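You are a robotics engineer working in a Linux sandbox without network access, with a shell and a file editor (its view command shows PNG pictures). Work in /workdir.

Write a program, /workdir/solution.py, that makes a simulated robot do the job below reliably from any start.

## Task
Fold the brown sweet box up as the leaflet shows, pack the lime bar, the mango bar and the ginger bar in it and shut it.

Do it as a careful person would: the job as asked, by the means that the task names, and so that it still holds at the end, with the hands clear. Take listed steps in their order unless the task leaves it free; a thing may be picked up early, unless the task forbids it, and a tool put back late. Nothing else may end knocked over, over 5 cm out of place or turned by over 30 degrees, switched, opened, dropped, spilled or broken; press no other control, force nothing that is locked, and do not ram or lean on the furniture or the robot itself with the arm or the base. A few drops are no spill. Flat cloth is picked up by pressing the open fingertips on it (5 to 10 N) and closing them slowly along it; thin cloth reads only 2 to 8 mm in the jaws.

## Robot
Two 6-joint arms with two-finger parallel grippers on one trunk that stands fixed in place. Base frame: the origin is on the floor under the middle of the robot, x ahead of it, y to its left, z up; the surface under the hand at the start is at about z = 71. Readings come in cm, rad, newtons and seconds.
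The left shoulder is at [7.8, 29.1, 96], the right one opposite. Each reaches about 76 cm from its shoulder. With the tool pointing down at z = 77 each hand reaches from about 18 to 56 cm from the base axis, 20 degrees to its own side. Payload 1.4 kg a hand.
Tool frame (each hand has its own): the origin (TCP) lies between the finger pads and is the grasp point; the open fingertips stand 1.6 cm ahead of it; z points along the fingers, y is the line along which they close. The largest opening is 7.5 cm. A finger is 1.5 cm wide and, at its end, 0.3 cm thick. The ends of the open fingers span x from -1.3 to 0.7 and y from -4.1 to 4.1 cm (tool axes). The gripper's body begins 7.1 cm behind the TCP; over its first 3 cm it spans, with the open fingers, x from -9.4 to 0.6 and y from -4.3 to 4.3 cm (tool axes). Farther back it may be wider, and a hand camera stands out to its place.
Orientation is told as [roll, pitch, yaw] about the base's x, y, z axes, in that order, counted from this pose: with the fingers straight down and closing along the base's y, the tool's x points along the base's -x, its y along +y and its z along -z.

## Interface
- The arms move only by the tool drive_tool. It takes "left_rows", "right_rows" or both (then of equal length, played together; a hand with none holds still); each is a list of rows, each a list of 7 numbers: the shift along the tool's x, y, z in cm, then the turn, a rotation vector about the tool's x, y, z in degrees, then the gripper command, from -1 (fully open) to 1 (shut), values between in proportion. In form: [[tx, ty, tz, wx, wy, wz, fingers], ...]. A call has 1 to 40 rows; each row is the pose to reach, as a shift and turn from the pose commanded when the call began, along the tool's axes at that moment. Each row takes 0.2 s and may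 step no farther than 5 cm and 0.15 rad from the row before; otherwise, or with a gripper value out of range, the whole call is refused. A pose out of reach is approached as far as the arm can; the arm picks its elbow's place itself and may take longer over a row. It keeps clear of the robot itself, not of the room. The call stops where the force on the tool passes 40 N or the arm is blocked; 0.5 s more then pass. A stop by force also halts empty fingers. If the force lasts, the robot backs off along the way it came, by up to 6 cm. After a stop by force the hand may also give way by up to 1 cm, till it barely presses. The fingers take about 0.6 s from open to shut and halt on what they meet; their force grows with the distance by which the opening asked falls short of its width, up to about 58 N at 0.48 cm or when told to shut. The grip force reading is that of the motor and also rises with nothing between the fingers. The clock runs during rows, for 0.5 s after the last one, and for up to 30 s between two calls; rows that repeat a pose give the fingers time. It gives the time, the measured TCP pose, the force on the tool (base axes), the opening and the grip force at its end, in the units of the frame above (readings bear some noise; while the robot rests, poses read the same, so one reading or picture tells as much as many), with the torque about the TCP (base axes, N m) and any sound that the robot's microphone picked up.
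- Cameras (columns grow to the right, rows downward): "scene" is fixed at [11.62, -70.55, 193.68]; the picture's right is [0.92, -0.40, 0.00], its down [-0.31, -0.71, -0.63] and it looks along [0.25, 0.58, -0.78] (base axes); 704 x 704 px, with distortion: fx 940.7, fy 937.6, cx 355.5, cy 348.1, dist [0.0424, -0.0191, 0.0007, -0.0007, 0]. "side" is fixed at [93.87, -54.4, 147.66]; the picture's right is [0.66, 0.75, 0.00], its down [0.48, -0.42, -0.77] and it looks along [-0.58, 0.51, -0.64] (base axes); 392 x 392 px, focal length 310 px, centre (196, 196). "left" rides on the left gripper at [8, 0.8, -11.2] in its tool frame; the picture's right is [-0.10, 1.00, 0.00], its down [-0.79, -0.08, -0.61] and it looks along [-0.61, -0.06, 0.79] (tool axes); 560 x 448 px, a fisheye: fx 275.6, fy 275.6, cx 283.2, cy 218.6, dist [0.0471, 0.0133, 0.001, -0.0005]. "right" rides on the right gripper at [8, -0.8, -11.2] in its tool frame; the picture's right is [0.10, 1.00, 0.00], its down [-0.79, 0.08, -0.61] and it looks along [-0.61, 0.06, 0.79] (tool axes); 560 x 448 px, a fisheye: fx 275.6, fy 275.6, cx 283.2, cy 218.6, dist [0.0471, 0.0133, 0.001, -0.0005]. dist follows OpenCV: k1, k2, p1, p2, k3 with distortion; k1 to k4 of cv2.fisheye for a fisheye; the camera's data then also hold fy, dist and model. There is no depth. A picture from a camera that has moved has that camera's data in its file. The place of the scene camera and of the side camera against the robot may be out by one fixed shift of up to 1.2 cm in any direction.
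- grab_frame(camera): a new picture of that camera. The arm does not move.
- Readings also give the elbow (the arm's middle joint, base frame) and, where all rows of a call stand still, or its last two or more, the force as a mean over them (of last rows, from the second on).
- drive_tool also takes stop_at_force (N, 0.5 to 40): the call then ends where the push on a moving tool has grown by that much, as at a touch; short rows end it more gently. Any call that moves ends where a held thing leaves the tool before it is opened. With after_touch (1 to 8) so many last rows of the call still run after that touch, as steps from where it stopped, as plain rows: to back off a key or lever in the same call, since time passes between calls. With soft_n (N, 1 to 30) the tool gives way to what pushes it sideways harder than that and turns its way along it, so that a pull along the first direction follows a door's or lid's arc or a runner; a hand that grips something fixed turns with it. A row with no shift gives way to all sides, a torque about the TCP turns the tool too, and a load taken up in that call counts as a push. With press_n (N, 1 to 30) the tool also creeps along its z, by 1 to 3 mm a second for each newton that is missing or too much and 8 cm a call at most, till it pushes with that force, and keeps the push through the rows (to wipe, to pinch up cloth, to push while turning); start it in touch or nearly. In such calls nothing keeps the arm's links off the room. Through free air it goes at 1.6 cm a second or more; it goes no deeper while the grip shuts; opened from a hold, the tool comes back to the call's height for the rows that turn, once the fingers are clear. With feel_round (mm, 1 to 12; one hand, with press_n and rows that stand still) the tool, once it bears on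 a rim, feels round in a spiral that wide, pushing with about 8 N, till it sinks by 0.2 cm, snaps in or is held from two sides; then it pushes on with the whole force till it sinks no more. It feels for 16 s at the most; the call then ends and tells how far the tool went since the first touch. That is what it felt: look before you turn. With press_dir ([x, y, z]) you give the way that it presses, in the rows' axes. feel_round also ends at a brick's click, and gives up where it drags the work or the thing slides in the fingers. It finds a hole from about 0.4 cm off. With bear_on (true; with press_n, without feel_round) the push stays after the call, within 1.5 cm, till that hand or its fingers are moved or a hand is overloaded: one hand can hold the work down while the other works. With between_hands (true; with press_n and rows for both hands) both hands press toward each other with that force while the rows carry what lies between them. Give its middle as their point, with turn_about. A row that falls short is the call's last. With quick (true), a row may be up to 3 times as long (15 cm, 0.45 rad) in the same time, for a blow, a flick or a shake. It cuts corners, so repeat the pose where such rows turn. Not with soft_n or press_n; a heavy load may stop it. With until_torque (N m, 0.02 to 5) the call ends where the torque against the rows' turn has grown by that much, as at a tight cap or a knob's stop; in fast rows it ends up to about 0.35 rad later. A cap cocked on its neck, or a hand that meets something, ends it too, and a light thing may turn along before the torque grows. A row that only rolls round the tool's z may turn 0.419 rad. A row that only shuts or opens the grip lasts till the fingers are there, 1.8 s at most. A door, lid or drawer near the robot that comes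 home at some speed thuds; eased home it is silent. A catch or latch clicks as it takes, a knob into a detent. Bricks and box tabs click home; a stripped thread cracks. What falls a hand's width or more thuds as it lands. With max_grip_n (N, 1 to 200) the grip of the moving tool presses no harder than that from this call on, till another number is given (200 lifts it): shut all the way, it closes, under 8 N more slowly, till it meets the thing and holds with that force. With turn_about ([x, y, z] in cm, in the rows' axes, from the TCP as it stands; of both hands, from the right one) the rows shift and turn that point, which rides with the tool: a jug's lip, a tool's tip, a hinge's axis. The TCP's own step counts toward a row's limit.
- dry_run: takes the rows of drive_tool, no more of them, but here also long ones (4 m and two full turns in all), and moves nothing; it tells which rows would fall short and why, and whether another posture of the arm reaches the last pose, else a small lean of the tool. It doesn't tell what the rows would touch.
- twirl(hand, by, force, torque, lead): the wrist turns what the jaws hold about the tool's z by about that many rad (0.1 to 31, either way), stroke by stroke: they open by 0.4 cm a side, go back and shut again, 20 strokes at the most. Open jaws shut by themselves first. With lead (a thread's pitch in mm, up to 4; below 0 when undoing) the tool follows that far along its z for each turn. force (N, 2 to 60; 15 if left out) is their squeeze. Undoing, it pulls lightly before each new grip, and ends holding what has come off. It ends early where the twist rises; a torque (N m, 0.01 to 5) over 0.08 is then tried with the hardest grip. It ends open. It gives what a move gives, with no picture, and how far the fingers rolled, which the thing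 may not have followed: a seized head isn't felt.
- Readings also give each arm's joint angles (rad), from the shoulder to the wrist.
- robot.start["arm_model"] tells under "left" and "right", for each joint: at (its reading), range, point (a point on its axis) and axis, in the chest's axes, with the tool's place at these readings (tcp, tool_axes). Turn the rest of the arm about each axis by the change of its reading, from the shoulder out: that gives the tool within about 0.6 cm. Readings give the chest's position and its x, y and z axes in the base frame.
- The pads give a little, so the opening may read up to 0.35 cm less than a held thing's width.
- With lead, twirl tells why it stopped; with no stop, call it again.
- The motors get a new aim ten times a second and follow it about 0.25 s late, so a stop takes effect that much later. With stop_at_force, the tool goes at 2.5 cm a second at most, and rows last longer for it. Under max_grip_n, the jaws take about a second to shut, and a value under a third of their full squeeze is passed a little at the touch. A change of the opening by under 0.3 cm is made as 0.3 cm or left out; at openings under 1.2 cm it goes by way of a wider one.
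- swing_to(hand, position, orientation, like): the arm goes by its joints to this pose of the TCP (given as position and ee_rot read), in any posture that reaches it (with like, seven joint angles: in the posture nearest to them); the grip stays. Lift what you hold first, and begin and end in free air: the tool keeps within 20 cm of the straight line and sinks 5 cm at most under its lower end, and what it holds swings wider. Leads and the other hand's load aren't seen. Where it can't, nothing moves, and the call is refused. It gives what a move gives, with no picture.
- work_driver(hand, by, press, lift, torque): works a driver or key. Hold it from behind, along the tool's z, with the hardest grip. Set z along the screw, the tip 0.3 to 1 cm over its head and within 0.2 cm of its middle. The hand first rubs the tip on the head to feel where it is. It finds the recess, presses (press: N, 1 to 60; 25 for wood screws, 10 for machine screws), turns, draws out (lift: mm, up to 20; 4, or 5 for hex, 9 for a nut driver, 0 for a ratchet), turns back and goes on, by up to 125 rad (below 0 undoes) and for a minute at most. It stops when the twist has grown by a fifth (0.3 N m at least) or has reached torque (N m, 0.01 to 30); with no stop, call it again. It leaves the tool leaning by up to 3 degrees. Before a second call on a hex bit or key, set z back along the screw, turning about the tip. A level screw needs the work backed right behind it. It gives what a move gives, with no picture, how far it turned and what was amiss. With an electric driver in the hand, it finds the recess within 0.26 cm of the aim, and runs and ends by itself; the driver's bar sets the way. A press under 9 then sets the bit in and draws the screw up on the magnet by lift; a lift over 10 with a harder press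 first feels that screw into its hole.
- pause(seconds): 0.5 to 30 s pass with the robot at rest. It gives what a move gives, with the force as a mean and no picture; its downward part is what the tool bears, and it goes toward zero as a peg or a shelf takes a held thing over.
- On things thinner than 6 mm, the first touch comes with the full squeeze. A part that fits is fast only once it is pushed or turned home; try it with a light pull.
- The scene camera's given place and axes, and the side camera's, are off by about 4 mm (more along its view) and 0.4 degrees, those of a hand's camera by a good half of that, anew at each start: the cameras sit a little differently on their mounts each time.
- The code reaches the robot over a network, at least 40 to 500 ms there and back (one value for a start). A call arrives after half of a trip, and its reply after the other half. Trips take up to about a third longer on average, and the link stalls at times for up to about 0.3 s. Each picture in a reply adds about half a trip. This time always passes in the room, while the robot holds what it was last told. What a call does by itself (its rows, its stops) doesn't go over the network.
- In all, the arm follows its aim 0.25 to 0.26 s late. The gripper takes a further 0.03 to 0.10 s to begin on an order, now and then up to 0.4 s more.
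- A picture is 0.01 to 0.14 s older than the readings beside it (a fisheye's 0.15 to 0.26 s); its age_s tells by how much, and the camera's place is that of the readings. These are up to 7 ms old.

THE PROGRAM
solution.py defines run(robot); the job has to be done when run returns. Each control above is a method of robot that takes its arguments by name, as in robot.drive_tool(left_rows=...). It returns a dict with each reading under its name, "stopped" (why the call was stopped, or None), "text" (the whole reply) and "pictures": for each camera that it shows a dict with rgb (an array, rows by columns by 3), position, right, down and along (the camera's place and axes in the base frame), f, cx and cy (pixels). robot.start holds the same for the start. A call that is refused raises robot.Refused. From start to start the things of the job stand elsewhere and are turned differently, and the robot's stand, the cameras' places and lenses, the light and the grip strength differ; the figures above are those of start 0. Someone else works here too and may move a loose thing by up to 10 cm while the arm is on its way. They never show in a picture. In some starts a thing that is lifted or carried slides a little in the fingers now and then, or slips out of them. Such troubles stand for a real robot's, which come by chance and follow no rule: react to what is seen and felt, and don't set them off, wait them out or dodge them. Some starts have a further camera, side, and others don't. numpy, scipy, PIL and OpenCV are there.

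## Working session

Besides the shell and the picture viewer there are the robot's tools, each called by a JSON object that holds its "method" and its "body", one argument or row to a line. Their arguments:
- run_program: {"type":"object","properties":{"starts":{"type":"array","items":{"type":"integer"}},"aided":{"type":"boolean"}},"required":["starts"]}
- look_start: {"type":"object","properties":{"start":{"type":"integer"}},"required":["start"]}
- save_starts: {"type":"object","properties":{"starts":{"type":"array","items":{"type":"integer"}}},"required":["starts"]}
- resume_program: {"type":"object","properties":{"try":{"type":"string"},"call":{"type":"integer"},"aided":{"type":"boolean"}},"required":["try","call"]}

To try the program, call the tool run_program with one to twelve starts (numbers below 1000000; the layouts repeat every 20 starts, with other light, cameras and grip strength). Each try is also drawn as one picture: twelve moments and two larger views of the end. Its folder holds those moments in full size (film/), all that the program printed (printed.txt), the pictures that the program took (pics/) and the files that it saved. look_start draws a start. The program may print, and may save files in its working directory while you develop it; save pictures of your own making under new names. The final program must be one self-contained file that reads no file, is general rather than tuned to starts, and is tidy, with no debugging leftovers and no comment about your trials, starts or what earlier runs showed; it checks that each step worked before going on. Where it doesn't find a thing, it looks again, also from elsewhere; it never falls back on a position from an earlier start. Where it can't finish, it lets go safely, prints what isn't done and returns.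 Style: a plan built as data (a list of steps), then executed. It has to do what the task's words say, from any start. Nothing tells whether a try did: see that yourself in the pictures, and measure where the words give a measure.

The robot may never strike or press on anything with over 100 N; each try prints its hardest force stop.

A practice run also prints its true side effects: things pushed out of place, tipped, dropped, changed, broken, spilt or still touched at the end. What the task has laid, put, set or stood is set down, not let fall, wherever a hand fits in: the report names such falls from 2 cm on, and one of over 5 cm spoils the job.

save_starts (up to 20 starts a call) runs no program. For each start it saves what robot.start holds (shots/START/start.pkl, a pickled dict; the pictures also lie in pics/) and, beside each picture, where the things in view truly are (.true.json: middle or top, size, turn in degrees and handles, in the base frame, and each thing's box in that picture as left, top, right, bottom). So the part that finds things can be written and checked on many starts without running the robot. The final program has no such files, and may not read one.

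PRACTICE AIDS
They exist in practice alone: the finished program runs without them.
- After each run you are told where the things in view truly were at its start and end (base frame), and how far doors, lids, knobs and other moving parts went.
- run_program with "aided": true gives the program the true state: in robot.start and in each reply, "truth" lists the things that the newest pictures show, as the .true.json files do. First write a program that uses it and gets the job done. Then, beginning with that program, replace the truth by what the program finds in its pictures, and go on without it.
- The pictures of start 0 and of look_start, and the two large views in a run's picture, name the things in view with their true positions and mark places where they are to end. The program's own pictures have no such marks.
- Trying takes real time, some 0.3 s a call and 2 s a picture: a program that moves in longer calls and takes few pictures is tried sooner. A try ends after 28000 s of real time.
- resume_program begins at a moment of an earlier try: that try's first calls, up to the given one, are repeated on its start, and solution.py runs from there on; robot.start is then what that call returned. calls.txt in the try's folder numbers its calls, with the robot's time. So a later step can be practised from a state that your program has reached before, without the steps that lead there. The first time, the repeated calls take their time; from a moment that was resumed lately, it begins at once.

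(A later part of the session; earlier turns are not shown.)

```bash
cd /workdir; cat src/f_rig.py src/h_pliers.py
```

```text
# ---------------------------------------------------------------- moving and looking

class Rig:
    """Moves the hands in true coordinates and keeps the filter up to date."""

    def __init__(self, robot):
        self.robot = robot
        self.arms = {hand: Arm(robot.start, hand) for hand in HANDS}
        self.world = World(self.arms)
        self.heard = ''

    def take(self, reply):
        for arm in self.arms.values():
            arm.read(reply)
        return reply

    def wait(self, seconds):
        self.take(self.robot.pause(seconds=seconds))

    def picture(self, hand):
        return self.take(self.robot.grab_frame(camera=hand))['pictures'][hand]

    def here(self, hand):
        arm = self.arms[hand]
        return Way(*arm.aimed()[1:], arm.gap)

    def track(self, arm, ways, speed, spin):
        """The joint commands, openings, expected readings and loads, row by row."""
        true, tip, R = arm.aimed()
        last, rows = (arm.aim + arm.load / STIFFNESS, arm.gap, arm.aim, arm.load), []
        for way in ways:
            count = int(np.linalg.norm(way.tip - tip) / 3) + 1 if way.straight else 1
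            spun, gap, load = log_rot(way.R @ R.T), last[1], last[3]
            for s in np.arange(1, count + 1) / count:
                part = Way(tip + s * (way.tip - tip), exp_rot(s * spun) @ R, 0, way.force)
                part.at = part.tip + way.at - way.tip
                true, aim, wanted, miss = arm.plan(part, true if way.straight else arm.seed(way.tip))
                if miss > 0.5:
                    raise Failed(f'the {arm.name} hand cannot reach {np.round(part.tip)}')
                wanted = load + s * (wanted - load)
                goal = (aim + wanted / STIFFNESS, gap + s * (way.gap - gap), aim, wanted)
                rows += self.between(arm, last, goal, speed, spin)
                last = goal
            tip, R = way.tip, way.R
        aim = arm.aim
        for k, row in enumerate(rows):
            arm.drag, aim = np.clip(arm.drag + (row[2] - aim) / np.radians(0.3), -1, 1), row[2]
            rows[k] = (row[0] + arm.drag * FRICTION - SAG, *row[1:])
        return rows

    @staticmethod
    def between(arm, a, b, speed, spin):
        poses = [arm.chain(a[0] + s * (b[0] - a[0]))[:2] for s in np.linspace(0, 1, 7)]
        steps = [max(np.linalg.norm(p[0] - o[0]) / speed, np.linalg.norm(log_rot(p[1] @ o[1].T)) / spin)
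                 for o, p in zip(poses, poses[1:])]
        count = int(6 * max(steps)) + 1
        return [tuple(u + (v - u) * s for u, v in zip(a, b)) for s in np.arange(1, count + 1) / count]

    def move(self, hand, ways, speed=3.0, spin=0.11, rest=1, **options):
        """Takes a hand along the ways. Tells whether it got through them."""
        arm = self.arms[hand]
        rows = self.track(arm, ways, speed, spin)
        rows += rows[-1:] * rest
        for first in range(0, len(rows), 40):
            tip0, R0 = arm.chain(arm.command)[:2]
            sent = []
            for command, gap, _, _ in rows[first:first + 40]:
                tip, R = arm.chain(command)[:2]
                shift = (tip - TIP * R[:, 2] - tip0 + TIP * R0[:, 2]) @ R0
                grip = np.clip(1 - 2 * gap / OPEN, -1, 1)
                sent.append([float(v) for v in (*shift, *np.degrees(log_rot(R0.T @ R)), grip)])
            reply = self.take(self.robot.drive_tool(**{hand + '_rows': sent}, **options))
            self.heard += reply['text']
            arm.command, arm.gap, arm.aim, arm.load = rows[first:first + 40][-1]
            if reply['stopped'] or any('out of reach' in key for key in reply):
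                arm.command, arm.aim, arm.load, arm.adrift = arm.q.copy(), arm.q.copy(), np.zeros(6), True
                return False
        return True

    def travel(self, hand, way):
        """Takes a hand to a pose over the top of the box."""
        arm, here = self.arms[hand], self.here(hand)
        clear = max(self.world.top(), self.world.origin[2] + 2.6) + 1.5
        near = np.linalg.norm((way.tip - here.tip)[:2]) < 2 and np.linalg.norm(log_rot(way.R @ here.R.T)) < 0.2
        if near and not arm.adrift:
            self.move(hand, [way])
            return
        for height in clear + np.arange(0, 13, 3):
            up, over = (w.moved(EZ * max(0, height - w.tip[2]), force=(0, 0, 0)) for w in (here, way))
            a, b = arm.plan(up, arm.aimed()[0])[0], arm.plan(over, arm.seed(over.tip))[0]
            poses = [arm.chain(a + s * (b - a))[:2] for s in np.linspace(0, 1, 12)]
            if min((HAND_POINTS @ R.T + tip)[:, 2].min() for tip, R in poses) + arm.errors[18] > clear - 1.2:
                break
        over.straight = False
        self.move(hand, [up, over, way], rest=1 + 2 * arm.adrift)
        for _ in range(3):
            if not arm.adrift and np.abs(arm.q - arm.aim).max() < 0.04:
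                break
            arm.command, arm.aim, arm.adrift = arm.command + arm.q - arm.aim, arm.q.copy(), False
            self.move(hand, [way])

    def park(self, hand):
        """Takes a hand out of the other's way."""
        arm = self.arms[hand]
        azimuth = 25 * np.sign(arm.points[0, 1])
        tip = np.r_[arm.points[0, :2] + 24 * np.array([cos(azimuth), sin(azimuth)]), 96]
        self.travel(hand, Way(tip, leaning(azimuth, 0, 0), OPEN))

    def choose(self, hand, options, what, coming=None):
        """The best of several (ways to check, bonus, result) that the arm can reach, clear of the other's ways."""
        arm, now, balls = self.arms[hand], self.here(hand).R, self.arms[OTHER[hand]].room(coming)
        best = (-np.inf, None)
        for ways, bonus, result in sorted(options, key=lambda option: -option[1]):
            bonus -= 0.02 * np.linalg.norm(log_rot(ways[0].R @ now.T))
            if 0.15 + bonus > best[0]:
                room = arm.margin(ways, balls)
                if room > 0.02 and min(room, 0.15) + bonus > best[0]:
                    best = (min(room, 0.15) + bonus, result)
        if best[1] is None:
            raise Failed(f'the {hand} hand cannot reach {what}')
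        return best[1]

    def insist(self, hand, way, direction, most):
        """Pushes harder along a direction till the fingertips have got to their place. Gives the way with that push."""
        arm = self.arms[hand]
        for _ in range(3):
            short = (way.tip - arm.pose()[0]) @ direction
            J = direction @ arm.jacobian(arm.q)[:3]
            push = np.clip(way.force @ direction + short / (0.01 * J @ (J / STIFFNESS)), 0, most)
            if short < 0.12 or push < way.force @ direction + 0.2:
                break
            way = way.moved(force=way.force + (push - way.force @ direction) * direction)
            self.move(hand, [way], speed=0.5)
        return way

    def lift_off(self, hand, height=5.0):
        """Takes the push off a hand where it has got to, so that it drags nothing along, and draws it back."""
        here = Way(*self.arms[hand].pose(), self.arms[hand].gap)
        self.move(hand, [here.moved(0.3 * EZ)], speed=1.5, rest=0)
        self.move(hand, [here.moved(0.3 * EZ - height * here.R[:, 2])], speed=2.0)

    def look(self, hand):
        return self.world.update(hand, self.picture(hand))

    def survey(self, hand):
        """Looks for the box from above, from one place after another."""
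        arm = self.arms[hand]
        for x, y, height, roll in ((0, 3, 17, 0), (-4, -6, 20, 35), (-4, 10, 20, -35), (-8, 2, 24, 0)):
            middle = self.world.origin + (x, y, 0)
            azimuth = heading(middle - arm.points[0])
            reach = min(np.linalg.norm((middle - arm.points[0])[:2]) - 6, 44)
            tip = np.r_[arm.points[0, :2] + reach * np.array([cos(azimuth), sin(azimuth)]), middle[2] + height]
            tip[2] = max(tip[2], self.world.top() + 3)
            self.travel(hand, Way(tip, leaning(azimuth, 0, roll), OPEN))
            if self.look(hand):
                return
        raise Failed('the box is not to be seen')

    def approach(self, hand, plan):
        """Goes to the first way of a plan and looks, till the plan stays the same. Gives its ways."""
        for _ in range(5):
            first = plan()[0]
            self.travel(hand, first)
            if not self.look(hand):
                self.survey(hand)
                continue
            ways = plan()
            if np.linalg.norm(ways[0].tip - first.tip) < 2 and np.linalg.norm(log_rot(ways[0].R @ first.R.T)) < 0.15:
                return ways
        raise Failed('the box does not stay where it is seen')


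# ---------------------------------------------------------------- folding a flap with one hand

CREASE_STIFFNESS = 0.066
PAD_STIFFNESS = 57


def springs_to(fold):
    """The angle at which a crease comes to rest after it was held at this one."""
    return max(0.0, 0.63 * fold - 7)


def fold_for(rest):
    return (rest + 7) / 0.63


class Pliers:
    """One fingertip pins the panel that lies on the table while the other finger folds its flap up and over.

    Points are (u, z) across the crease: u runs from the crease out along the flat flap.
    """

    STEEP = 30

    def __init__(self, world, panel, along, flip, wide):
        i = BLANK.index[panel]
        self.length, self.width, span, middle = FLAPS[panel]
        self.panel, self.out, self.start = panel, world.axes @ BLANK.out[i], max(0.0, world.angle(panel))
        self.origin = world.at(*(BLANK.pivot[i] + (middle + along * span) * BLANK.axis[i]))
        self.flip, self.wide, self.low = flip, wide, self.start < self.STEEP
        self.edge = self.face(self.start, 1)[-1, 0]
        back = self.length + 0.5 if wide else 0.35 if self.low else np.interp(self.start, (35, 55), (1.8, 0.8))
        self.pin = np.array([-min(OPEN - 0.6 - self.edge, back), HALF_CARD])
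        self.level = np.degrees(np.interp(self.start, (3, 10), (-0.26, -0.15)) / (self.edge - self.pin[0]))

    def vector(self, u, z):
        return u * self.out + z * EZ

    def face(self, angle, side):
        """Points on the flap's outer (1) or inner (-1) face."""
        radius = np.linspace(0, self.length, 60)[:, None]
        return radius * (cos(angle), sin(angle)) + side * HALF_CARD * np.array([sin(angle), -cos(angle)])

    def resists(self, angle):
        """The force with which the edge springs back."""
        return CREASE_STIFFNESS * self.width * np.clip(angle - self.start, 0, 0.37 * angle + 7) / self.length

    def way(self, tilt, gap, press=0.0, inward=0.0, lift=0.0, slide=0.0, squeeze=0.0):
        closing = self.vector(cos(tilt), sin(tilt))
        pin = self.origin + self.vector(*(self.pin + (slide, lift + 0.15 * abs(sin(tilt)))))
        R = frame(self.vector(sin(tilt), -cos(tilt)), self.flip * closing)
        return Way(pin + (0.15 + gap / 2) * closing, R, max(0.0, gap - squeeze), -press * self.vector(inward, 1), pin)

    def follow(self, arm):
        """Takes the pin to be where it has got to. Gives the tool's tilt."""
        tip, R = arm.pose()
        closing = self.flip * R[:, 1]
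        shift = tip - (0.15 + arm.opening / 2) * closing - self.origin
        self.pin[0] = shift @ self.out
        self.origin = self.origin + (shift - self.pin[0] * self.out) * (1, 1, 0)
        return np.degrees(np.arcsin(closing[2]))

    def down(self):
        gap = min(self.edge - self.pin[0] + (0.35 if self.low else 0.9), OPEN)
        over = self.length * sin(min(self.start + 10, 90)) + 1.5
        ways = [self.way(self.level, gap, lift=lift) for lift in (over, 0.8, -0.3)]
        return ways + [self.way(self.level, gap, 12), self.way(self.level, gap, 25 if self.start < 40 else 17, 0.1)]

    def roll(self, arm, angle, gap):
        """The flap's edge sticks to the pad and rises to an angle as the tool rolls."""
        tilt = self.level + np.subtract(*(heading(self.face(a, 1)[-1] - self.pin) for a in (angle, self.start)))
        return self.way(tilt, arm.opening, np.interp(tilt, (12, 30), (25, 20)), 0.2).moved(gap=gap)

    def pinch(self):
        """The closing pad drives the flap upright; then the pin slides up to it."""
        ways = [self.way(self.level, gap, 20, 0.3, squeeze=0.6) for gap in np.linspace(self.edge, 0.8, 8) - self.pin[0]]
        return ways + [self.way(self.level, 0.3, 7, slide=-0.35 - self.pin[0], squeeze=1)]

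    def twist(self, most_tilt):
        return [self.way(tilt, 0.3, 8, squeeze=1) for tilt in np.linspace(0, most_tilt, 12)]

    def overfold(self, start, goal, most_tilt):
        """Presses an upright flap down toward the pin."""
        ways = []
        for angle in np.linspace(start, goal, int(abs(goal - start) / 3) + 2):
            outer, inner = self.face(angle, 1) - self.pin, self.face(angle, -1) - self.pin
            tilt = max(self.level, min(1.2 * (angle - max(self.start, 60)), heading(outer[34]), most_tilt))
            closing, up = (cos(tilt), sin(tilt)), (-sin(tilt), cos(tilt))
            if ways and (inner @ closing).min() < 0.25:
                break
            gap = (outer[outer @ up > -0.1] @ closing).max(initial=0) - 0.15
            ways.append(self.way(tilt, gap, np.interp(angle, (70, 110), (17, 21)), 0.25))
        return ways

    def release(self, arm):
        tilt = self.follow(arm)
        if self.wide:
            return [self.way(tilt, arm.opening + 0.6, 18), self.way(tilt / 2, OPEN, 14), self.way(0, OPEN, 10)]
        return [self.way(tilt, min(self.length + 1.6, OPEN), 10)]


def plan_pliers(rig, panel, goal):
    """The pliers for the most effective stroke that the left arm can reach, and their greatest tilt."""
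    def best(tilts, wide):
        options = []
        for tilt in tilts:
            for along in (0, -1, 1):
                for flip in (1, -1):
                    pliers = Pliers(rig.world, panel, along, flip, wide)
                    checks = [pliers.way(-2, 7, 23), pliers.way(tilt, 3, 16)]
                    options.append((checks, 0.012 * tilt - 0.025 * abs(along), (pliers, tilt)))
        return rig.choose('left', options, 'the ' + panel)

    if rig.world.angle(panel) < Pliers.STEEP:
        return best((41, 35, 29, 23), False)
    pliers, tilt = best((62, 56, 51, 46, 41, 37, 33, 29, 25, 20), False)
    return best((31, 27, 24, 20), True) if pliers.start > 50 and (tilt < 45 or goal > 148) and 86 + tilt < goal - 3 else (pliers, tilt)


def pry(rig, pliers, goal, most_tilt):
    """Grips a low flap by its edge and raises it while the grip lasts. Tells whether that went smoothly, and how far."""
    arm, angle = rig.arms['left'], pliers.start
    pliers.level -= np.clip(pliers.follow(arm) - pliers.level, -1.5, 1.5)
    width, wanted = pliers.edge - pliers.pin[0] - 0.15, np.interp(angle, (4, 14), (13, 19))
    for _ in range(6):
        if arm.gap < width + 0.1:
            rig.move('left', [pliers.roll(arm, angle, width + 0.15)], rest=0)
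        rig.move('left', [pliers.roll(arm, angle, width - wanted / PAD_STIFFNESS)])
        pliers.follow(arm)
        tell(rig, 'left', pliers.panel, width)  # DEV
        if arm.grip > 0.78 * wanted:
            break
        width = arm.gap + (arm.grip / PAD_STIFFNESS if arm.grip > 1 else -0.05)
    while angle < min(goal, pliers.start + most_tilt) and arm.grip * (0.37 + sin(pliers.start)) > pliers.resists(angle + 6):
        if not rig.move('left', [pliers.roll(arm, angle + step, arm.gap) for step in (1.5, 3, 4.5, 6)], rest=0):
            return False, angle
        angle += 6
    return True, angle


def stroke(rig, pliers, goal, most_tilt):
    """Folds a flap as far toward the goal as one stroke can, holds it and lets it go. Gives about how far that was."""
    arm, down = rig.arms['left'], pliers.down()
    rig.move('left', down[:2], max_grip_n=35)
    going, reached = rig.move('left', down[2:], speed=0.8), pliers.start
    if going and pliers.wide:
        going, reached = rig.move('left', pliers.overfold(pliers.start, goal - 12, most_tilt), spin=0.055), goal
        for angle in (goal - 5, goal):
            tell(rig, 'left', pliers.panel)  # DEV
            pliers.follow(arm)
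            going = going and rig.move('left', pliers.overfold(angle, angle, most_tilt)[:1], spin=0.055, rest=3)
    elif going and pliers.low:
        going, reached = pry(rig, pliers, goal, most_tilt)
    elif going:
        going = rig.move('left', pliers.pinch(), speed=1.0, rest=4)
        tell(rig, 'left', pliers.panel)  # DEV
        pliers.follow(arm)
        reached = np.clip(goal, 86, 86 + most_tilt)
        going = going and rig.move('left', pliers.twist(reached - 86), spin=0.07)
    if going:
        tell(rig, 'left', pliers.panel, reached)  # DEV
        rig.wait(4)
    rig.move('left', pliers.release(arm) if going else [rig.here('left').moved(gap=OPEN)], speed=1.5)
    rig.lift_off('left', pliers.length + 1.5)
    return reached


def fold_flap(rig, panel, rest, most, place):
    """Folds a raised flap, stroke by stroke and by `most` at the most, till it stays at the angle `rest`."""
    world, goal, more, reached = rig.world, min(fold_for(rest + 2), most), 0, 0
    for _ in range(12):
        drag_box(rig, *place)
        rig.approach('left', lambda: plan_pliers(rig, panel, goal + more)[0].down())
        if world.angle(panel) >= rest - 2:
            return
        if reached >= goal - 1:
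            more += np.clip(goal - fold_for(world.angle(panel)), 0, 8)
        pliers, most_tilt = plan_pliers(rig, panel, goal + more)
        reached = stroke(rig, pliers, goal + more, most_tilt)
        world.stir()
        world.expect(panel, springs_to(reached), 20)
    raise Failed(f'the {panel} does not stay folded')
```

```bash
cd /workdir; cat src/j_slide.py src/k_ears.py dev/x2.py dev/harness.py dev/mk.py dev/mock.py dev/guard.py
```

```text
# ---------------------------------------------------------------- sliding the box

def drag_box(rig, x, y, slack=2.5):
    """Presses the shut fingers on the base and drags the box to a place, unless it is near enough."""
    world, arm = rig.world, rig.arms['left']
    if world.origin[0] > x - 1.5 and np.linalg.norm((x, y) - world.origin[:2]) < slack:
        return

    def plan():
        point = world.at(np.clip(44 - world.origin[0], -3, 3), 0, HALF_CARD)
        way = Way(point, leaning(heading(point - arm.points[0]), 0, 0), 0)
        return [way.moved(8 * EZ), way.moved(EZ), way.moved(-0.3 * EZ), way.moved(force=-10 * EZ)]

    for _ in range(5):
        ways = rig.approach('left', plan)
        shift = np.r_[(x, y) - world.origin[:2], 0]
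        if np.linalg.norm(shift) < 1.3:
            return
        rig.move('left', ways[1:2], max_grip_n=10)
        rig.move('left', ways[2:], speed=0.8)
        before, pull = arm.pose()[0], 2.0
        for _ in range(4):
            rig.move('left', [ways[-1].moved(shift, force=pull * unit(shift) - 10 * EZ)], speed=0.7)
            short = (before + shift - arm.pose()[0]) @ unit(shift)
            if short < 0.4:
                break
            pull += min(1.5 * short, 2)
        world.x[:2] += (arm.pose()[0] - before)[:2]
        rig.lift_off('left')
        world.stir(1.2, 3)
    raise Failed('the blank does not come along')


def slide_box(rig, x, y, yaw):
    """Takes the box by its near side and slides it to where both hands reach it."""
    world = rig.world

    def plan():
        options = []
        point, out, normal = world.spot('left side', 1.8)
        for flip in (1, -1):
            grasp = Way(point, frame(-out, flip * normal), 0)
            carry = []
            for s in np.linspace(0, 1, 6):
                Q = turn(EZ, s * (yaw - world.yaw))
                middle = world.origin + s * np.array([x - world.origin[0], y - world.origin[1], 0])
                carry.append(Way(middle + Q @ (point - world.origin) + 0.25 * EZ, Q @ grasp.R, 0))
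            options.append(([grasp, carry[-1]], 0, [grasp.moved(5 * out, 3.5), grasp.moved(gap=3.5), grasp] + carry))
        return rig.choose('left', options, 'the near side')

    for _ in range(4):
        ways = rig.approach('left', plan)
        if np.hypot(x - world.origin[0], y - world.origin[1]) < 1.2 and abs(yaw - world.yaw) < 4:
            return
        rig.move('left', ways[:2], speed=1.5, max_grip_n=18)
        rig.move('left', ways[2:3], rest=7)
        rig.move('left', ways[3:] + [ways[-1].moved(-0.25 * EZ)], speed=1.0, spin=0.06)
        rig.move('left', [ways[-1].moved(-0.25 * EZ, 3.5)], rest=3)
        rig.move('left', [ways[-1].moved(-5 * ways[-1].R[:, 2], 3.5)], speed=1.5)
        world.x[[0, 1, 3]] = x, y, np.radians(yaw)
        world.stir(1, 4)
    raise Failed('the box does not come along')


# ---------------------------------------------------------------- pushing with one hand while the other holds

FINGERS = np.array([(x, y, -h) for h in np.arange(0, 8.1, 0.5) for x in (0.6, -0.8 - h) for y in (-0.3 - 0.23 * h, 0.3 + 0.23 * h)])


def hold_down(rig, hand, x, y, azimuth, tilt, force):
    """Presses the shut fingers on the base, tilted toward an azimuth of the box, and leaves them there."""
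    world = rig.world

    def plan():
        point, rims, options = world.at(x, y, HALF_CARD + 0.15), world.rims(), []
        for more_azimuth in (0, -12, 12, -24, 24):
            for more_tilt in (0, -6, 6, -12):
                for roll in (90, -90):
                    way = Way(point, leaning(world.yaw + azimuth + more_azimuth, tilt + more_tilt, roll), 0)
                    ways = [way.moved(7 * EZ), way.moved(EZ), way.moved(-0.3 * EZ), way.moved(force=-force / 2 * EZ),
                            way.moved(force=-force * EZ)]
                    if way.clearance(rims) > 0.6:
                        options.append((ways[::4], -0.002 * abs(more_azimuth) - 0.004 * abs(more_tilt), ways))
        return rig.choose(hand, options, 'the base')

    ways = rig.approach(hand, plan)
    rig.move(hand, ways[:2], max_grip_n=10)
    if not rig.move(hand, ways[2:], speed=0.8):
        raise Failed(f'the {hand} hand cannot hold the box down')
    where(rig, hand, 'hold')  # DEV


def plan_ear(rig, hand, ear, goal):
    """Ways that bring the shut fingers down behind an ear, push it round and let it go."""
    world, start, side = rig.world, rig.world.angle(ear), ear.split()[0] + ' side'
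    radius, top = (4.6 if 'front' in ear else 3.9), world.origin[2] + 4.6
    toward = heading(world.spot(ear, 0)[0] - rig.arms[hand].points[0])
    rims = world.rims([ear])

    def pushing(R, angle, force=0.0):
        point, _, normal = world.spot(ear, radius, changed={ear: angle})
        tip = np.r_[point[:2], point[2] - 0.9]
        fingers = tip + FINGERS @ R.T
        height = top + 6 * sin(max(angle, 0)) * cos(world.angle(side))
        reach = ((fingers[fingers[:, 2] < height] - point) @ normal).max() + HALF_CARD
        flat = unit(normal * (1, 1, 0))
        return Way(tip - reach * flat / (flat @ normal), R, 0, force * flat, point), reach

    options = []
    for tilt in (0, 12, 22, 32):
        for roll in range(-105, 106, 15):
            R = leaning(toward, tilt, roll)
            ways, reaches = zip(*(pushing(R, angle, angle / 40) for angle in np.linspace(start - 14, goal, 5)))
            if min(way.clearance(rims) for way in ways) > 0.3:
                options.append((ways, -0.03 * reaches[-1] - 0.03 * np.mean(reaches) - 0.002 * tilt, R))
    R = rig.choose(hand, options, 'the ' + ear)
    first = pushing(R, start - 14)[0]
    push = [pushing(R, angle, np.interp(angle, (start, goal), (0.5, 3)))[0] for angle in np.arange(goal, start - 10, -10)[::-1]]
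    back = [pushing(R, angle)[0] for angle in np.linspace(goal - 10, springs_to(goal) - 22, 6)]
    return [first.moved(6 * EZ), first], push, back + [back[-1].moved(6 * EZ)]


def fold_ear(rig, hand, ear, rest=88):
    world, goal = rig.world, fold_for(rest + 1)
    for _ in range(5):
        rig.approach(hand, lambda: plan_ear(rig, hand, ear, goal)[0])
        if world.angle(ear) >= rest - 4:
            return
        down, push, back = plan_ear(rig, hand, ear, goal)
        rig.move(hand, down, speed=1.5, max_grip_n=10)
        rig.move(hand, push, speed=1.0)
        peek(rig, hand, ear)  # DEV
        last = rig.insist(hand, push[-1], unit(push[-1].force), 7)
        print('     force', last.force)  # DEV
        peek(rig, hand, ear)  # DEV
        rig.wait(4)
        rig.move(hand, back, speed=1.2)
        world.stir()
        world.expect(ear, springs_to(goal), 20)
        goal = min(goal + 6, 168)
    raise Failed(f'the {ear} does not stay folded')


def let_go(rig, hand):
    rig.lift_off(hand, 9)
    rig.park(hand)
def find(rig):
    rig.world.update('left',rig.robot.start['pictures']['left']); rig.survey('left')
def park(rig,h): rig.park(h)
def survey(rig,h): rig.survey(h)
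P=(40.5,18.5)
STEPS=[('find',find),
 ('side',fold_flap,'left side',79,141,(46,17.5,8)),
 ('slide',slide_box,*P,-8),
 ('far',fold_flap,'right side',79,141,P),
 ('iw',fold_flap,'inner wall',18,60,P),
 ('parkl',park,'left'),
 ('surv',survey,'right'),
 ('holdr',hold_down,'right',0,-3,75,36,14),
 ('lbe',fold_ear,'left','left back ear'),
 ('rbe',fold_ear,'left','right back ear'),
 ('gor',let_go,'right'),
 ('holdl',hold_down,'left',1.5,2.5,-65,40,20),
 ('lfe',fold_ear,'right','left front ear'),
 ('rfe',fold_ear,'right','right front ear'),
]
def main(rig):
    names=[s[0] for s in STEPS]
    for name,f,*a in STEPS[names.index(FROM) if FROM else 0:]:
        snap(rig,name)
        if name==UNTIL: return
        f(rig,*a)
    snap(rig,'end')


# ================= dev harness
import pickle, base64, time, zlib
np.set_printoptions(precision=2, suppress=True, linewidth=170)
class Proxy:
    def __init__(s, robot, n0):
        s.r, s.n, s.log, s.start, s.Refused, s.truth = robot, n0, [], robot.start, robot.Refused, robot.start.get('truth')
    def __getattr__(s, name):
        f = getattr(s.r, name)
        def call(**k):
            r = f(**k); s.n += 1; s.t = r.get('time_s')
            if r.get('truth'): s.truth = r['truth']
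            s.log.append((s.n, name, k, {a: b for a, b in r.items() if a not in ('pictures', 'text')}))
            odd = [f'{a}={str(r[a])[:90]}' for a in r if not a.startswith(('left_', 'right_', 'chest')) and a not in ('stopped', 'text', 'time_s', 'truth', 'pictures', 'taken') and 'allow' not in a and 'stop' not in a]
            if r.get('stopped') or odd: print(f'   #{s.n}', r.get('stopped') or '', *odd)
            return r
        return call
def short(n): return ''.join(w[0] for w in n.split()) if ' ' in n else n
def truth_of(rig): return {t['name'].replace('brown sweet box', '').strip(): t for t in rig.robot.truth or []}
LOOKS = []
_update = World.update
def _upd(self, hand, picture):
    rig = RIG[0]; rob = rig.robot
    LOOKS.append((rob.n, hand, pickle.dumps(self), rob.truth))
    _fit = World.fit; got = []
    def fit(s, h, v): got.append(_fit(s, h, v)); return got[-1]
    World.fit = fit
    try: ok = _update(self, hand, picture)
    finally: World.fit = _fit
    f, moved = got[-1]; T = truth_of(rig); b = T.get(''); out = []
    for n in BLANK.names[1:]:
        a, t = self.angle(n), T.get(n, {}).get('now')
        if abs(a) > 2 or (t and abs(t) > 2):
            if VERBOSE or self.doubt(n) > 3 or (t is not None and abs(t - a) > 2.5) or abs(a - LAST.get(n, 0)) > 3:
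                out.append(f"{short(n)} {a:.0f}" + (f"~{self.doubt(n):.0f}" if self.doubt(n) > 2 else '') + (f"/{t:.0f}" if t is not None else ''))
        LAST[n] = a
    e = '' if not b else f" err({self.x[0]-b['centre'][0]:.1f} {self.x[1]-b['centre'][1]:.1f} {self.x[2]-b['centre'][2]:.1f} {self.yaw-b['yaw']:.0f} t{b.get('tilt')})"
    print(f"  #{rob.n} {hand[0]} {'' if ok else 'NOT SEEN '}{'WIDE ' if moved else ''}{f.share:.2f}/{f.seen:.0f} box {self.x[0]:.1f} {self.x[1]:.1f} {self.yaw:.0f}{e}", *out)
    return ok
World.update = _upd
RIG, LAST, VERBOSE, SNAPS = [None], {}, False, {}
def snap(rig, name):
    r = rig.take(rig.robot.pause(seconds=0.5)); rob = rig.robot; rig.robot = None; rig.heard = ''
    SNAPS[rob.n] = (name, pickle.dumps(rig.__dict__), [r['time_s'], *r['left_position'], *r['right_position']]); rig.robot = rob
    print(f'== {name} @{rob.n} t={r["time_s"]}')
    finish()
FROM = None
def begin(robot):
    global FROM
    r = robot.start
    if r.get('time_s', 0) > 0.1:
        key = np.array([r['time_s'], *r['left_position'], *r['right_position']])
        n, FROM, k, blob = min(STATES, key=lambda s: np.abs(key - s[2]).sum()); print('resumed', FROM, n, 'mismatch', np.abs(key - k).max().round(2))
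        rig = Rig.__new__(Rig); rig.__dict__.update(Loader(io.BytesIO(zlib.decompress(base64.b64decode(blob)))).load()); rig.robot = Proxy(robot, n)
        for a in rig.arms.values(): a.__dict__.setdefault('adrift', False)
    else: rig = Rig(Proxy(robot, 0))
    RIG[0] = rig; return rig
import io, sys, types
class Loader(pickle.Unpickler):
    def find_class(s, m, n): return globals()[n] if n in ('Arm', 'World', 'Way', 'Rig') else super().find_class(m, n)
_m = types.ModuleType('boxdev'); sys.modules['boxdev'] = _m
for _c in (Arm, World, Way, Rig): _c.__module__ = 'boxdev'; setattr(_m, _c.__name__, _c)
def finish():
    pickle.dump(dict(log=RIG[0].robot.log, looks=LOOKS, snaps=SNAPS, moves=MOVES), open('dev.pkl', 'wb'))
MOVES = []
_move = Rig.move
def _mv(self, hand, ways, *a, **k):
    arm = self.arms[hand]; q0, c0 = arm.q.copy(), arm.command.copy(); r = _move(self, hand, ways, *a, **k)
    MOVES.append(dict(n=self.robot.n, hand=hand, q0=q0, c0=c0, q=arm.q.copy(), c=arm.command.copy(), aim=arm.aim.copy(), load=arm.load.copy(), g=arm.weight(arm.q), ok=r)); return r
Rig.move = _mv
def where(rig, hand, tag=''):
    tip, R = rig.arms[hand].pose(); w = rig.world; a = rig.arms[hand]
    print(f'    {tag} {hand[0]} tip', w.local(tip), 'z', R[:, 2] @ w.axes, 'dq', np.degrees(a.q - a.aim).round(1), 'gap', a.opening)
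def run(robot):
    import contextlib, traceback
    with open('out.txt', 'w', buffering=1) as f, contextlib.redirect_stdout(f):
        rig = begin(robot)
        try: main(rig)
        except Exception: traceback.print_exc(limit=-3, file=f)
        finally: finish()
def peek(rig, hand, *panels):
    rig.picture(hand); T = truth_of(rig)
    print(f'    #{rig.robot.n} true', {short(n): t['now'] for n, t in T.items() if abs(t.get('now', 0)) > 1.5 and (not panels or n in panels or abs(t['now'] - rig.world.angle(n)) > 4)})
def tell(rig,hand,panel,tag=''):
    rig.picture(hand); T=truth_of(rig); a=rig.arms[hand]; tip,R=a.pose(); w=rig.world; i=BLANK.index[panel]
    out=w.axes@BLANK.out[i]; o=w.at(*BLANK.pivot[i]); c=R[:,1]*np.sign(R[:,1]@out)
    inner,outer=tip-c*a.opening/2-o,tip+c*a.opening/2-o
    r=[l for l in rig.robot.log if hand+'_gripper_force' in l[3]][-1][3]
    print(f"   #{rig.robot.n} {np.round(tag,2) if not isinstance(tag,str) else tag} tilt {np.degrees(np.arcsin(c[2])):.1f} in {inner@out:.2f} gap {a.opening:.2f} G {r[hand+'_gripper_force']} a {T.get(panel,{}).get('now')}")
#!/usr/bin/env python3
"""mk.py exp.py [RUNprefix:stepname ...] ; env LIMIT UNTIL"""
import sys,glob,pickle,base64,zlib,os,py_compile
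os.chdir('/workdir')
s=''.join(open(f).read() for f in sorted(glob.glob('src/*.py')))
states=[]
for a in sys.argv[2:]:
    run,step=a.split(':')
    for f in glob.glob(f'runs/{run}/dev.pkl') or sorted(glob.glob(f'runs/{run}*/dev.pkl')):
        for n,(name,blob,key) in pickle.load(open(f,'rb'))['snaps'].items():
            if name==step: states.append((n,name,key,base64.b64encode(zlib.compress(blob)).decode())); print(f.split('/')[1],n,name)
s+='UNTIL=%r\n'%os.environ.get('UNTIL')
s+=f'STATES={states!r}\n'+open('dev/harness.py').read()+open(sys.argv[1]).read()+'\n'+open('dev/guard.py').read().replace('LIMIT_S',os.environ.get('LIMIT','600'))
open('solution.py','w').write(s); py_compile.compile('solution.py',doraise=True)
# kinematic dry test of planning code (no pictures): returns a rig with the box at a pose
exec(open('/workdir/dev/lib.py').read())
class FakeRobot:
    def __init__(s,st): s.start=load_start(st)
def where(*a): pass
peek=tell=where
def put(rig,h,way):
    arm=rig.arms[h]; true,aim,load,_=arm.plan(way,arm.seed(way.tip)); arm.q=arm.aim=aim; arm.load=load; arm.command=aim+load/STIFFNESS; arm.gap=arm.opening=way.gap
    full=0.01*arm.jacobian(true).T@way.wrench(); z=way.R[:,2]; w=rig.world
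    return f"{h[0]} at {w.local(way.tip).round(1)} tilt {np.degrees(np.arccos(-z[2])):.0f} az {heading(z)-w.yaw:.0f} x {heading(way.R[:,0])-w.yaw:.0f} q {np.degrees(true).round()} cap {np.linalg.norm(load)/(np.linalg.norm(full)+1e-9):.2f}"
def fake(st=1,x=48,y=18,yaw=-6,**ang):
    rig=Rig(FakeRobot(st)); rig.world.x[:4]=x,y,73.15,np.radians(yaw)
    for k,v in ang.items(): rig.world.expect(k.replace('_',' '),v,1)
    for h in HANDS:
        arm=rig.arms[h]; az=25*np.sign(arm.points[0,1]); put(rig,h,Way(np.r_[arm.points[0,:2]+24*np.array([cos(az),sin(az)]),96],leaning(az,0,0),7))
    rig.approach=lambda h,plan: plan()
    def move(h,ways,*a,**k): rig.said=put(rig,h,ways[-1]); return True
    rig.move=move; rig.wait=lambda s:0
    return rig
def _guarded(inner, wall=LIMIT_S):
    def run(robot):
        import threading, os, sys, traceback, time
        main = threading.get_ident(); t0 = time.time()
        def stop():
            print('WATCHDOG'); traceback.print_stack(sys._current_frames()[main], file=sys.stdout); sys.stdout.flush(); os._exit(3)
        t = threading.Timer(wall, stop); t.daemon = True; t.start()
        try: inner(robot)
        finally: t.cancel(); print('real s', round(time.time() - t0), 'cpu', round(time.process_time()))
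    return run
run = _guarded(run)
```

View /workdir/start0/pics/000_scene.png

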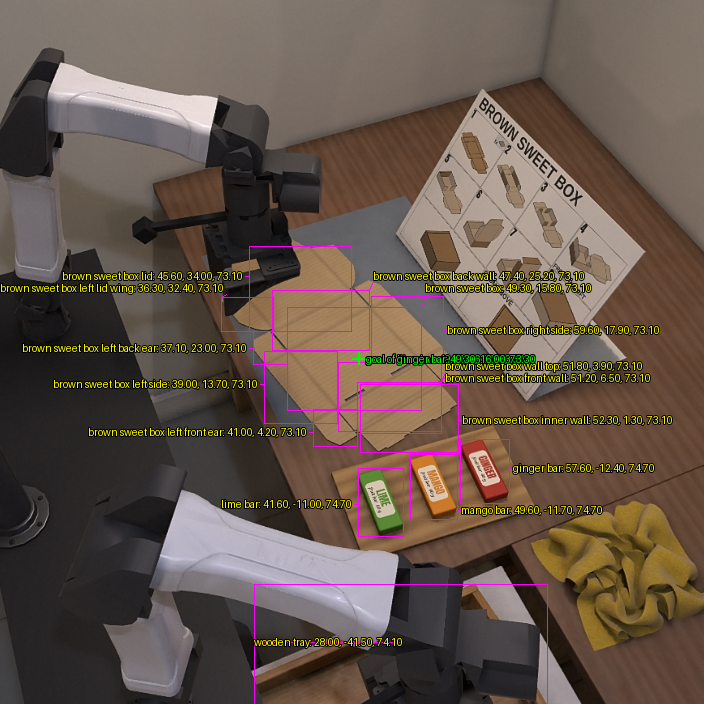

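```bash
cd /workdir; sed -i "s/('holdl',hold_down,'left',1.5,2.5,-65,40,20)/('holdl',hold_down,'left',2,2.5,-90,26,20)/" dev/x2.py; LIMIT=1500 dev/mk.py dev/x2.py; cat dev/lib.py dev/pics.py; ls runs | tail -5
```

```text
import sys,glob,json,pickle,time,os
sys.path.insert(0,'/workdir/dev')
from util import *
for f in sorted(glob.glob('/workdir/src/*.py')): exec(compile(open(f).read(),f,'exec'))
np.set_printoptions(precision=2,suppress=True,linewidth=170)
def draw(fit,s=1.5,text=''):
    e=fit.edges(); im=cv2.resize(fit.view.picture['rgb'],None,fx=s,fy=s,interpolation=cv2.INTER_CUBIC)
    sup,ins=e.support()
    for u,a,b,o in zip(e.pixels,sup,ins,e.outline):
        c=(0,0,255) if not b else ((0,255,0) if o else (0,255,255)) if a>0.4 else ((255,0,0) if o else (255,0,255))
        cv2.circle(im,tuple(int(v) for v in ((u+0.5)*s-0.5)*16),24,c,-1,cv2.LINE_AA,4)
    cv2.putText(im,text,(5,im.shape[0]-10),0,0.55,(255,255,0),1,cv2.LINE_AA); return im
def sheet(ims,n,out='/workdir/v/a.png'):
    ims=list(ims); ims+=[ims[0]*0]*(-len(ims)%n)
    Image.fromarray(np.vstack([np.hstack(ims[k:k+n]) for k in range(0,len(ims),n)])).save(out)
def camR(p):
    u,_,v=np.linalg.svd(np.column_stack([p['right'],p['down'],p['along']])); return u@v
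def loose_prior(Rb,tb,sp=1.2,sr=0.06):
    # camera error about a point 14 cm ahead of it
    c=Rb.T@(np.array([0,0,14.])-tb); M=np.eye(6); M[:3,3:]=np.array([cross(c,e) for e in np.eye(3)]).T
    S=np.eye(20)*np.radians(0.3)**2; S[:6,:6]=M@np.diag([sp**2]*3+[sr**2]*3)@M.T; return S
import io,types
class Loader(pickle.Unpickler):
    def find_class(s,m,n): return globals()[n] if m=='boxdev' else super().find_class(m,n)
def unp(b): return Loader(io.BytesIO(b)).load()
def rundir(run=None): return f'/workdir/runs/{run}' if run and os.path.isdir(f'/workdir/runs/{run}') else sorted(glob.glob(f'/workdir/runs/{run or ""}*'))[-1]
def load_run(run=None):
    r=rundir(run); d=pickle.load(open(r+'/dev.pkl','rb')); g=[n for n,name,k,_ in d['log'] if name=='grab_frame']
    f=[p for p in sorted(glob.glob(r+'/pics/*.png')) if not os.path.basename(p).startswith('000')]
    d['pic']=dict(zip(g,f[-len(g):] if g else [])); d['dir']=r; return d
"""pics.py RUN n,n,n [crop x0,y0,x1,y1] [cols] [scale] [fit]"""
exec(open('/workdir/dev/lib.py').read())
d=load_run(sys.argv[1] if sys.argv[1]!='-' else None); o=dict(a.split('=') for a in sys.argv[3:]); ims=[]; s=float(o.get('s',1)); c=[int(v) for v in o.get('c','0,0,560,448').split(',')]
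for n in map(int,sys.argv[2].split(',')):
    p=load_pic(d['pic'][n]); L=[l for l in d['looks'] if l[0]==n]
    if L and o.get('fit'):
        w=unp(L[0][2]); f,_=w.fit(L[0][1],View(p)); im=draw(f,s); print(n,round(f.share,2),round(f.seen),f.state()[2].round())
    else: im=cv2.resize(p['rgb'],None,fx=s,fy=s,interpolation=cv2.INTER_CUBIC)
    if p['rgb'].shape[0]!=448: im=cv2.resize(im,(int(560*s),int(448*s)))
    im=im[int(c[1]*s):int(c[3]*s),int(c[0]*s):int(c[2]*s)].copy(); cv2.putText(im,str(n),(4,18),0,0.6,(255,255,0),2); ims.append(im)
sheet(ims,int(o.get('n',min(3,len(ims)))))
037_start1
037_start16
038_start1
039_start16
040_start1
```

{"method": "run_program", "body": {
  "starts": [1,16],
  "aided": true
}}

```text
start 1: the program ran to its end; ended at 630 s after 441 calls; force stops 0; side effects: none; picture: runs/041_start1/film.png
truly, at the start (base frame, cm): brown sweet box middle [48.5, 18.4, 73.1], turned -6.0 degrees; lime bar middle [40.9, -11.4, 74.7], turned -91.0 degrees; brown sweet box inside top [48.5, 18.5, 73.3], turned -6.0 degrees; mango bar middle [48.9, -11.4, 74.7], turned -91.0 degrees; ginger bar middle [56.9, -11.5, 74.7], turned -91.0 degrees; brown sweet box left side middle [38.0, 19.6, 73.1], turned to -0.0 degrees (shut 90.0, open 0.0); brown sweet box left front ear middle [36.9, 9.9, 73.1], turned to -0.0 degrees (shut 90.0, open 0.0); brown sweet box left back ear middle [39.1, 29.0, 73.1], turned to 0.0 degrees (shut 90.0, open 0.0); sweets board middle [48.9, -11.4, 73.4], turned -91.0 degrees; brown sweet box front wall middle [47.4, 8.9, 73.1], turned to -0.0 degrees (shut 90.0, open 0.0); brown sweet box wall top middle [47.1, 6.2, 73.1], turned to -0.0 degrees (shut 90.0, open 0.0); brown sweet box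 back wall middle [49.5, 27.8, 73.1], turned to -0.0 degrees (shut 90.0, open 0.0); brown sweet box inner wall middle [46.8, 3.6, 73.1], turned to 0.0 degrees (shut 90.0, open 0.0); brown sweet box left lid wing middle [41.2, 38.2, 73.1], turned to 0.0 degrees (shut 90.0, open 0.0); brown sweet box right side middle [58.9, 17.2, 73.1], turned to -0.0 degrees (shut 90.0, open 0.0); brown sweet box lid middle [50.6, 36.8, 73.1], turned to 0.0 degrees (shut 90.0, open 0.0)
truly, at the end (base frame, cm): brown sweet box middle [41.0, 19.0, 73.2], turned -8.0 degrees; lime bar middle [40.9, -11.4, 74.7], turned -91.0 degrees; brown sweet box inside top [41.1, 19.2, 73.3], turned -8.0 degrees; mango bar middle [48.9, -11.4, 74.7], turned -91.0 degrees; ginger bar middle [56.9, -11.5, 74.7], turned -91.0 degrees; brown sweet box right side middle [51.3, 17.6, 74.0], turned to 20.3 degrees (shut 90.0, open 0.0); brown sweet box right front ear middle [49.9, 7.9, 74.0], turned to 0.5 degrees (shut 90.0, open 0.0); brown sweet box right back ear middle [52.6, 26.9, 74.0], turned to 0.2 degrees (shut 90.0, open 0.0); brown sweet box front wall middle [39.7, 9.6, 73.2], turned to 0.0 degrees (shut 90.0, open 0.0); brown sweet box back wall middle [42.4, 28.4, 73.1], turned to -0.0 degrees (shut 90.0, open 0.0); brown sweet box wall top middle [39.4, 6.9, 73.2], turned to -0.0 degrees (shut 90.0, open 0.0); brown sweet box left side middle [32.4, 20.2, 75.5], turned to 77.0 degrees (shut 90.0, open 0.0); brown sweet box inner wall middle [39.0, 4.3, 73.2], turned to -0.0 degrees (shut 90.0, open 0.0); brown sweet box left front ear middle [31.1, 10.6, 75.4], turned to -0.4 degrees (shut 90.0, open 0.0); brown sweet box left back ear middle [33.7, 29.6, 75.4], turned to -0.4 degrees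 (shut 90.0, open 0.0); brown sweet box right lid wing middle [53.0, 36.3, 73.2], turned to 0.5 degrees (shut 90.0, open 0.0)
truly, parts that move: brown sweet box left side turns from 90 (shut) to 0 (open) degrees: -0 at the start, -0 to 137.5 on the way, 77 at the end; brown sweet box left front ear turns from 90 (shut) to 0 (open) degrees: -0 at the start, -6.4 to -0 on the way, -0.4 at the end; brown sweet box left back ear turns from 90 (shut) to 0 (open) degrees: 0 at the start, -6.3 to 0 on the way, -0.4 at the end; brown sweet box front wall turns from 90 (shut) to 0 (open) degrees: -0 at the start, -0 to 0.7 on the way, 0 at the end; brown sweet box wall top turns from 90 (shut) to 0 (open) degrees: -0 at the start, -0 to -0 on the way, -0 at the end; brown sweet box back wall turns from 90 (shut) to 0 (open) degrees: -0 at the start, -0.1 to 0.1 on the way, -0 at the end; brown sweet box inner wall turns from 90 (shut) to 0 (open) degrees: 0 at the start, 0 to 0 on the way, -0 at the end; brown sweet box left lid wing turns from 90 (shut) to 0 (open) degrees: 0 at the start, 0 to 0 on the way, 0 at the end
real s 891 cpu 20

start 16: the program ran to its end; ended at 584 s after 424 calls; force stops 1, the hardest at 40 N; side effects: none; picture: runs/041_start16/film.png
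truly, at the start (base frame, cm): brown sweet box middle [46.3, 16.4, 73.1], turned 31.0 degrees; lime bar middle [45.4, -12.5, 74.7], turned -88.0 degrees; brown sweet box inside top [46.2, 16.6, 73.3], turned 31.0 degrees; mango bar middle [53.4, -12.3, 74.7], turned -88.0 degrees; ginger bar middle [61.4, -12.0, 74.7], turned -88.0 degrees; brown sweet box left back ear middle [32.4, 19.2, 73.1], turned to 0.0 degrees (shut 90.0, open 0.0); brown sweet box left side middle [37.2, 11.1, 73.1], turned to 0.0 degrees (shut 90.0, open 0.0); brown sweet box back wall middle [41.4, 24.6, 73.1], turned to -0.0 degrees (shut 90.0, open 0.0); brown sweet box left lid wing middle [28.6, 27.8, 73.1], turned to 0.0 degrees (shut 90.0, open 0.0); wooden tray middle [28.0, -41.5, 74.1], turned 0.0 degrees; brown sweet box left front ear middle [42.2, 2.7, 73.1], turned to -0.0 degrees (shut 90.0, open 0.0); brown sweet box lid middle [36.9, 32.4, 73.1], turned to -0.0 degrees (shut 90.0, open 0.0); brown sweet box front wall middle [51.1, 8.2, 73.1], turned to -0.0 degrees (shut 90.0, open 0.0); brown sweet box wall top middle [52.5, 5.9, 73.1], turned to -0.0 degrees (shut 90.0, open 0.0); brown sweet box right back ear middle [50.5, 29.9, 73.1], turned to 0.0 degrees (shut 90.0, open 0.0); brown sweet box right side middle [55.3, 21.8, 73.1], turned to -0.0 degrees (shut 90.0, open 0.0)
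truly, at the end (base frame, cm): brown sweet box middle [36.0, 19.5, 73.2], turned -11.0 degrees; lime bar middle [45.4, -12.5, 74.7], turned -88.0 degrees; brown sweet box inside top [36.1, 19.7, 73.3], turned -11.0 degrees; mango bar middle [53.4, -12.3, 74.7], turned -88.0 degrees; ginger bar middle [61.4, -12.0, 74.7], turned -88.0 degrees; brown sweet box right side middle [46.2, 17.6, 74.0], turned to 20.8 degrees (shut 90.0, open 0.0); brown sweet box right back ear middle [48.0, 26.9, 74.0], turned to 0.3 degrees (shut 90.0, open 0.0); brown sweet box right front ear middle [44.4, 8.0, 74.0], turned to -0.0 degrees (shut 90.0, open 0.0); brown sweet box front wall middle [34.3, 10.1, 73.2], turned to 0.0 degrees (shut 90.0, open 0.0); brown sweet box back wall middle [37.8, 28.8, 73.2], turned to 0.0 degrees (shut 90.0, open 0.0); brown sweet box wall top middle [33.8, 7.5, 73.2], turned to -0.0 degrees (shut 90.0, open 0.0); brown sweet box left side middle [27.6, 21.1, 75.5], turned to 78.7 degrees (shut 90.0, open 0.0); brown sweet box inner wall middle [33.3, 4.9, 73.2], turned to -0.0 degrees (shut 90.0, open 0.0); brown sweet box left back ear middle [29.3, 30.4, 75.4], turned to -0.9 degrees (shut 90.0, open 0.0); brown sweet box left front ear middle [25.7, 11.5, 75.4], turned to -0.8 degrees (shut 90.0, open 0.0); brown sweet box right lid wing middle [48.9, 36.2, 73.2], turned to 0.4 degrees (shut 90.0, open 0.0)
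truly, parts that move: brown sweet box left back ear turns from 90 (shut) to 0 (open) degrees: 0 at the start, -3.9 to 0 on the way, -0.9 at the end; brown sweet box left side turns from 90 (shut) to 0 (open) degrees: 0 at the start, 0 to 136.3 on the way, 78.7 at the end; brown sweet box back wall turns from 90 (shut) to 0 (open) degrees: -0 at the start, -0.1 to 0.4 on the way, 0 at the end; brown sweet box left lid wing turns from 90 (shut) to 0 (open) degrees: 0 at the start, 0 to 0 on the way, 0 at the end; brown sweet box left front ear turns from 90 (shut) to 0 (open) degrees: -0 at the start, -3.9 to -0 on the way, -0.8 at the end; brown sweet box lid turns from 90 (shut) to 0 (open) degrees: -0 at the start, -0.1 to 0.1 on the way, -0.1 at the end; brown sweet box front wall turns from 90 (shut) to 0 (open) degrees: -0 at the start, -0 to 0.2 on the way, 0 at the end; brown sweet box wall top turns from 90 (shut) to 0 (open) degrees: -0 at the start, -0.1 to -0 on the way, -0 at the end
real s 847 cpu 23
```

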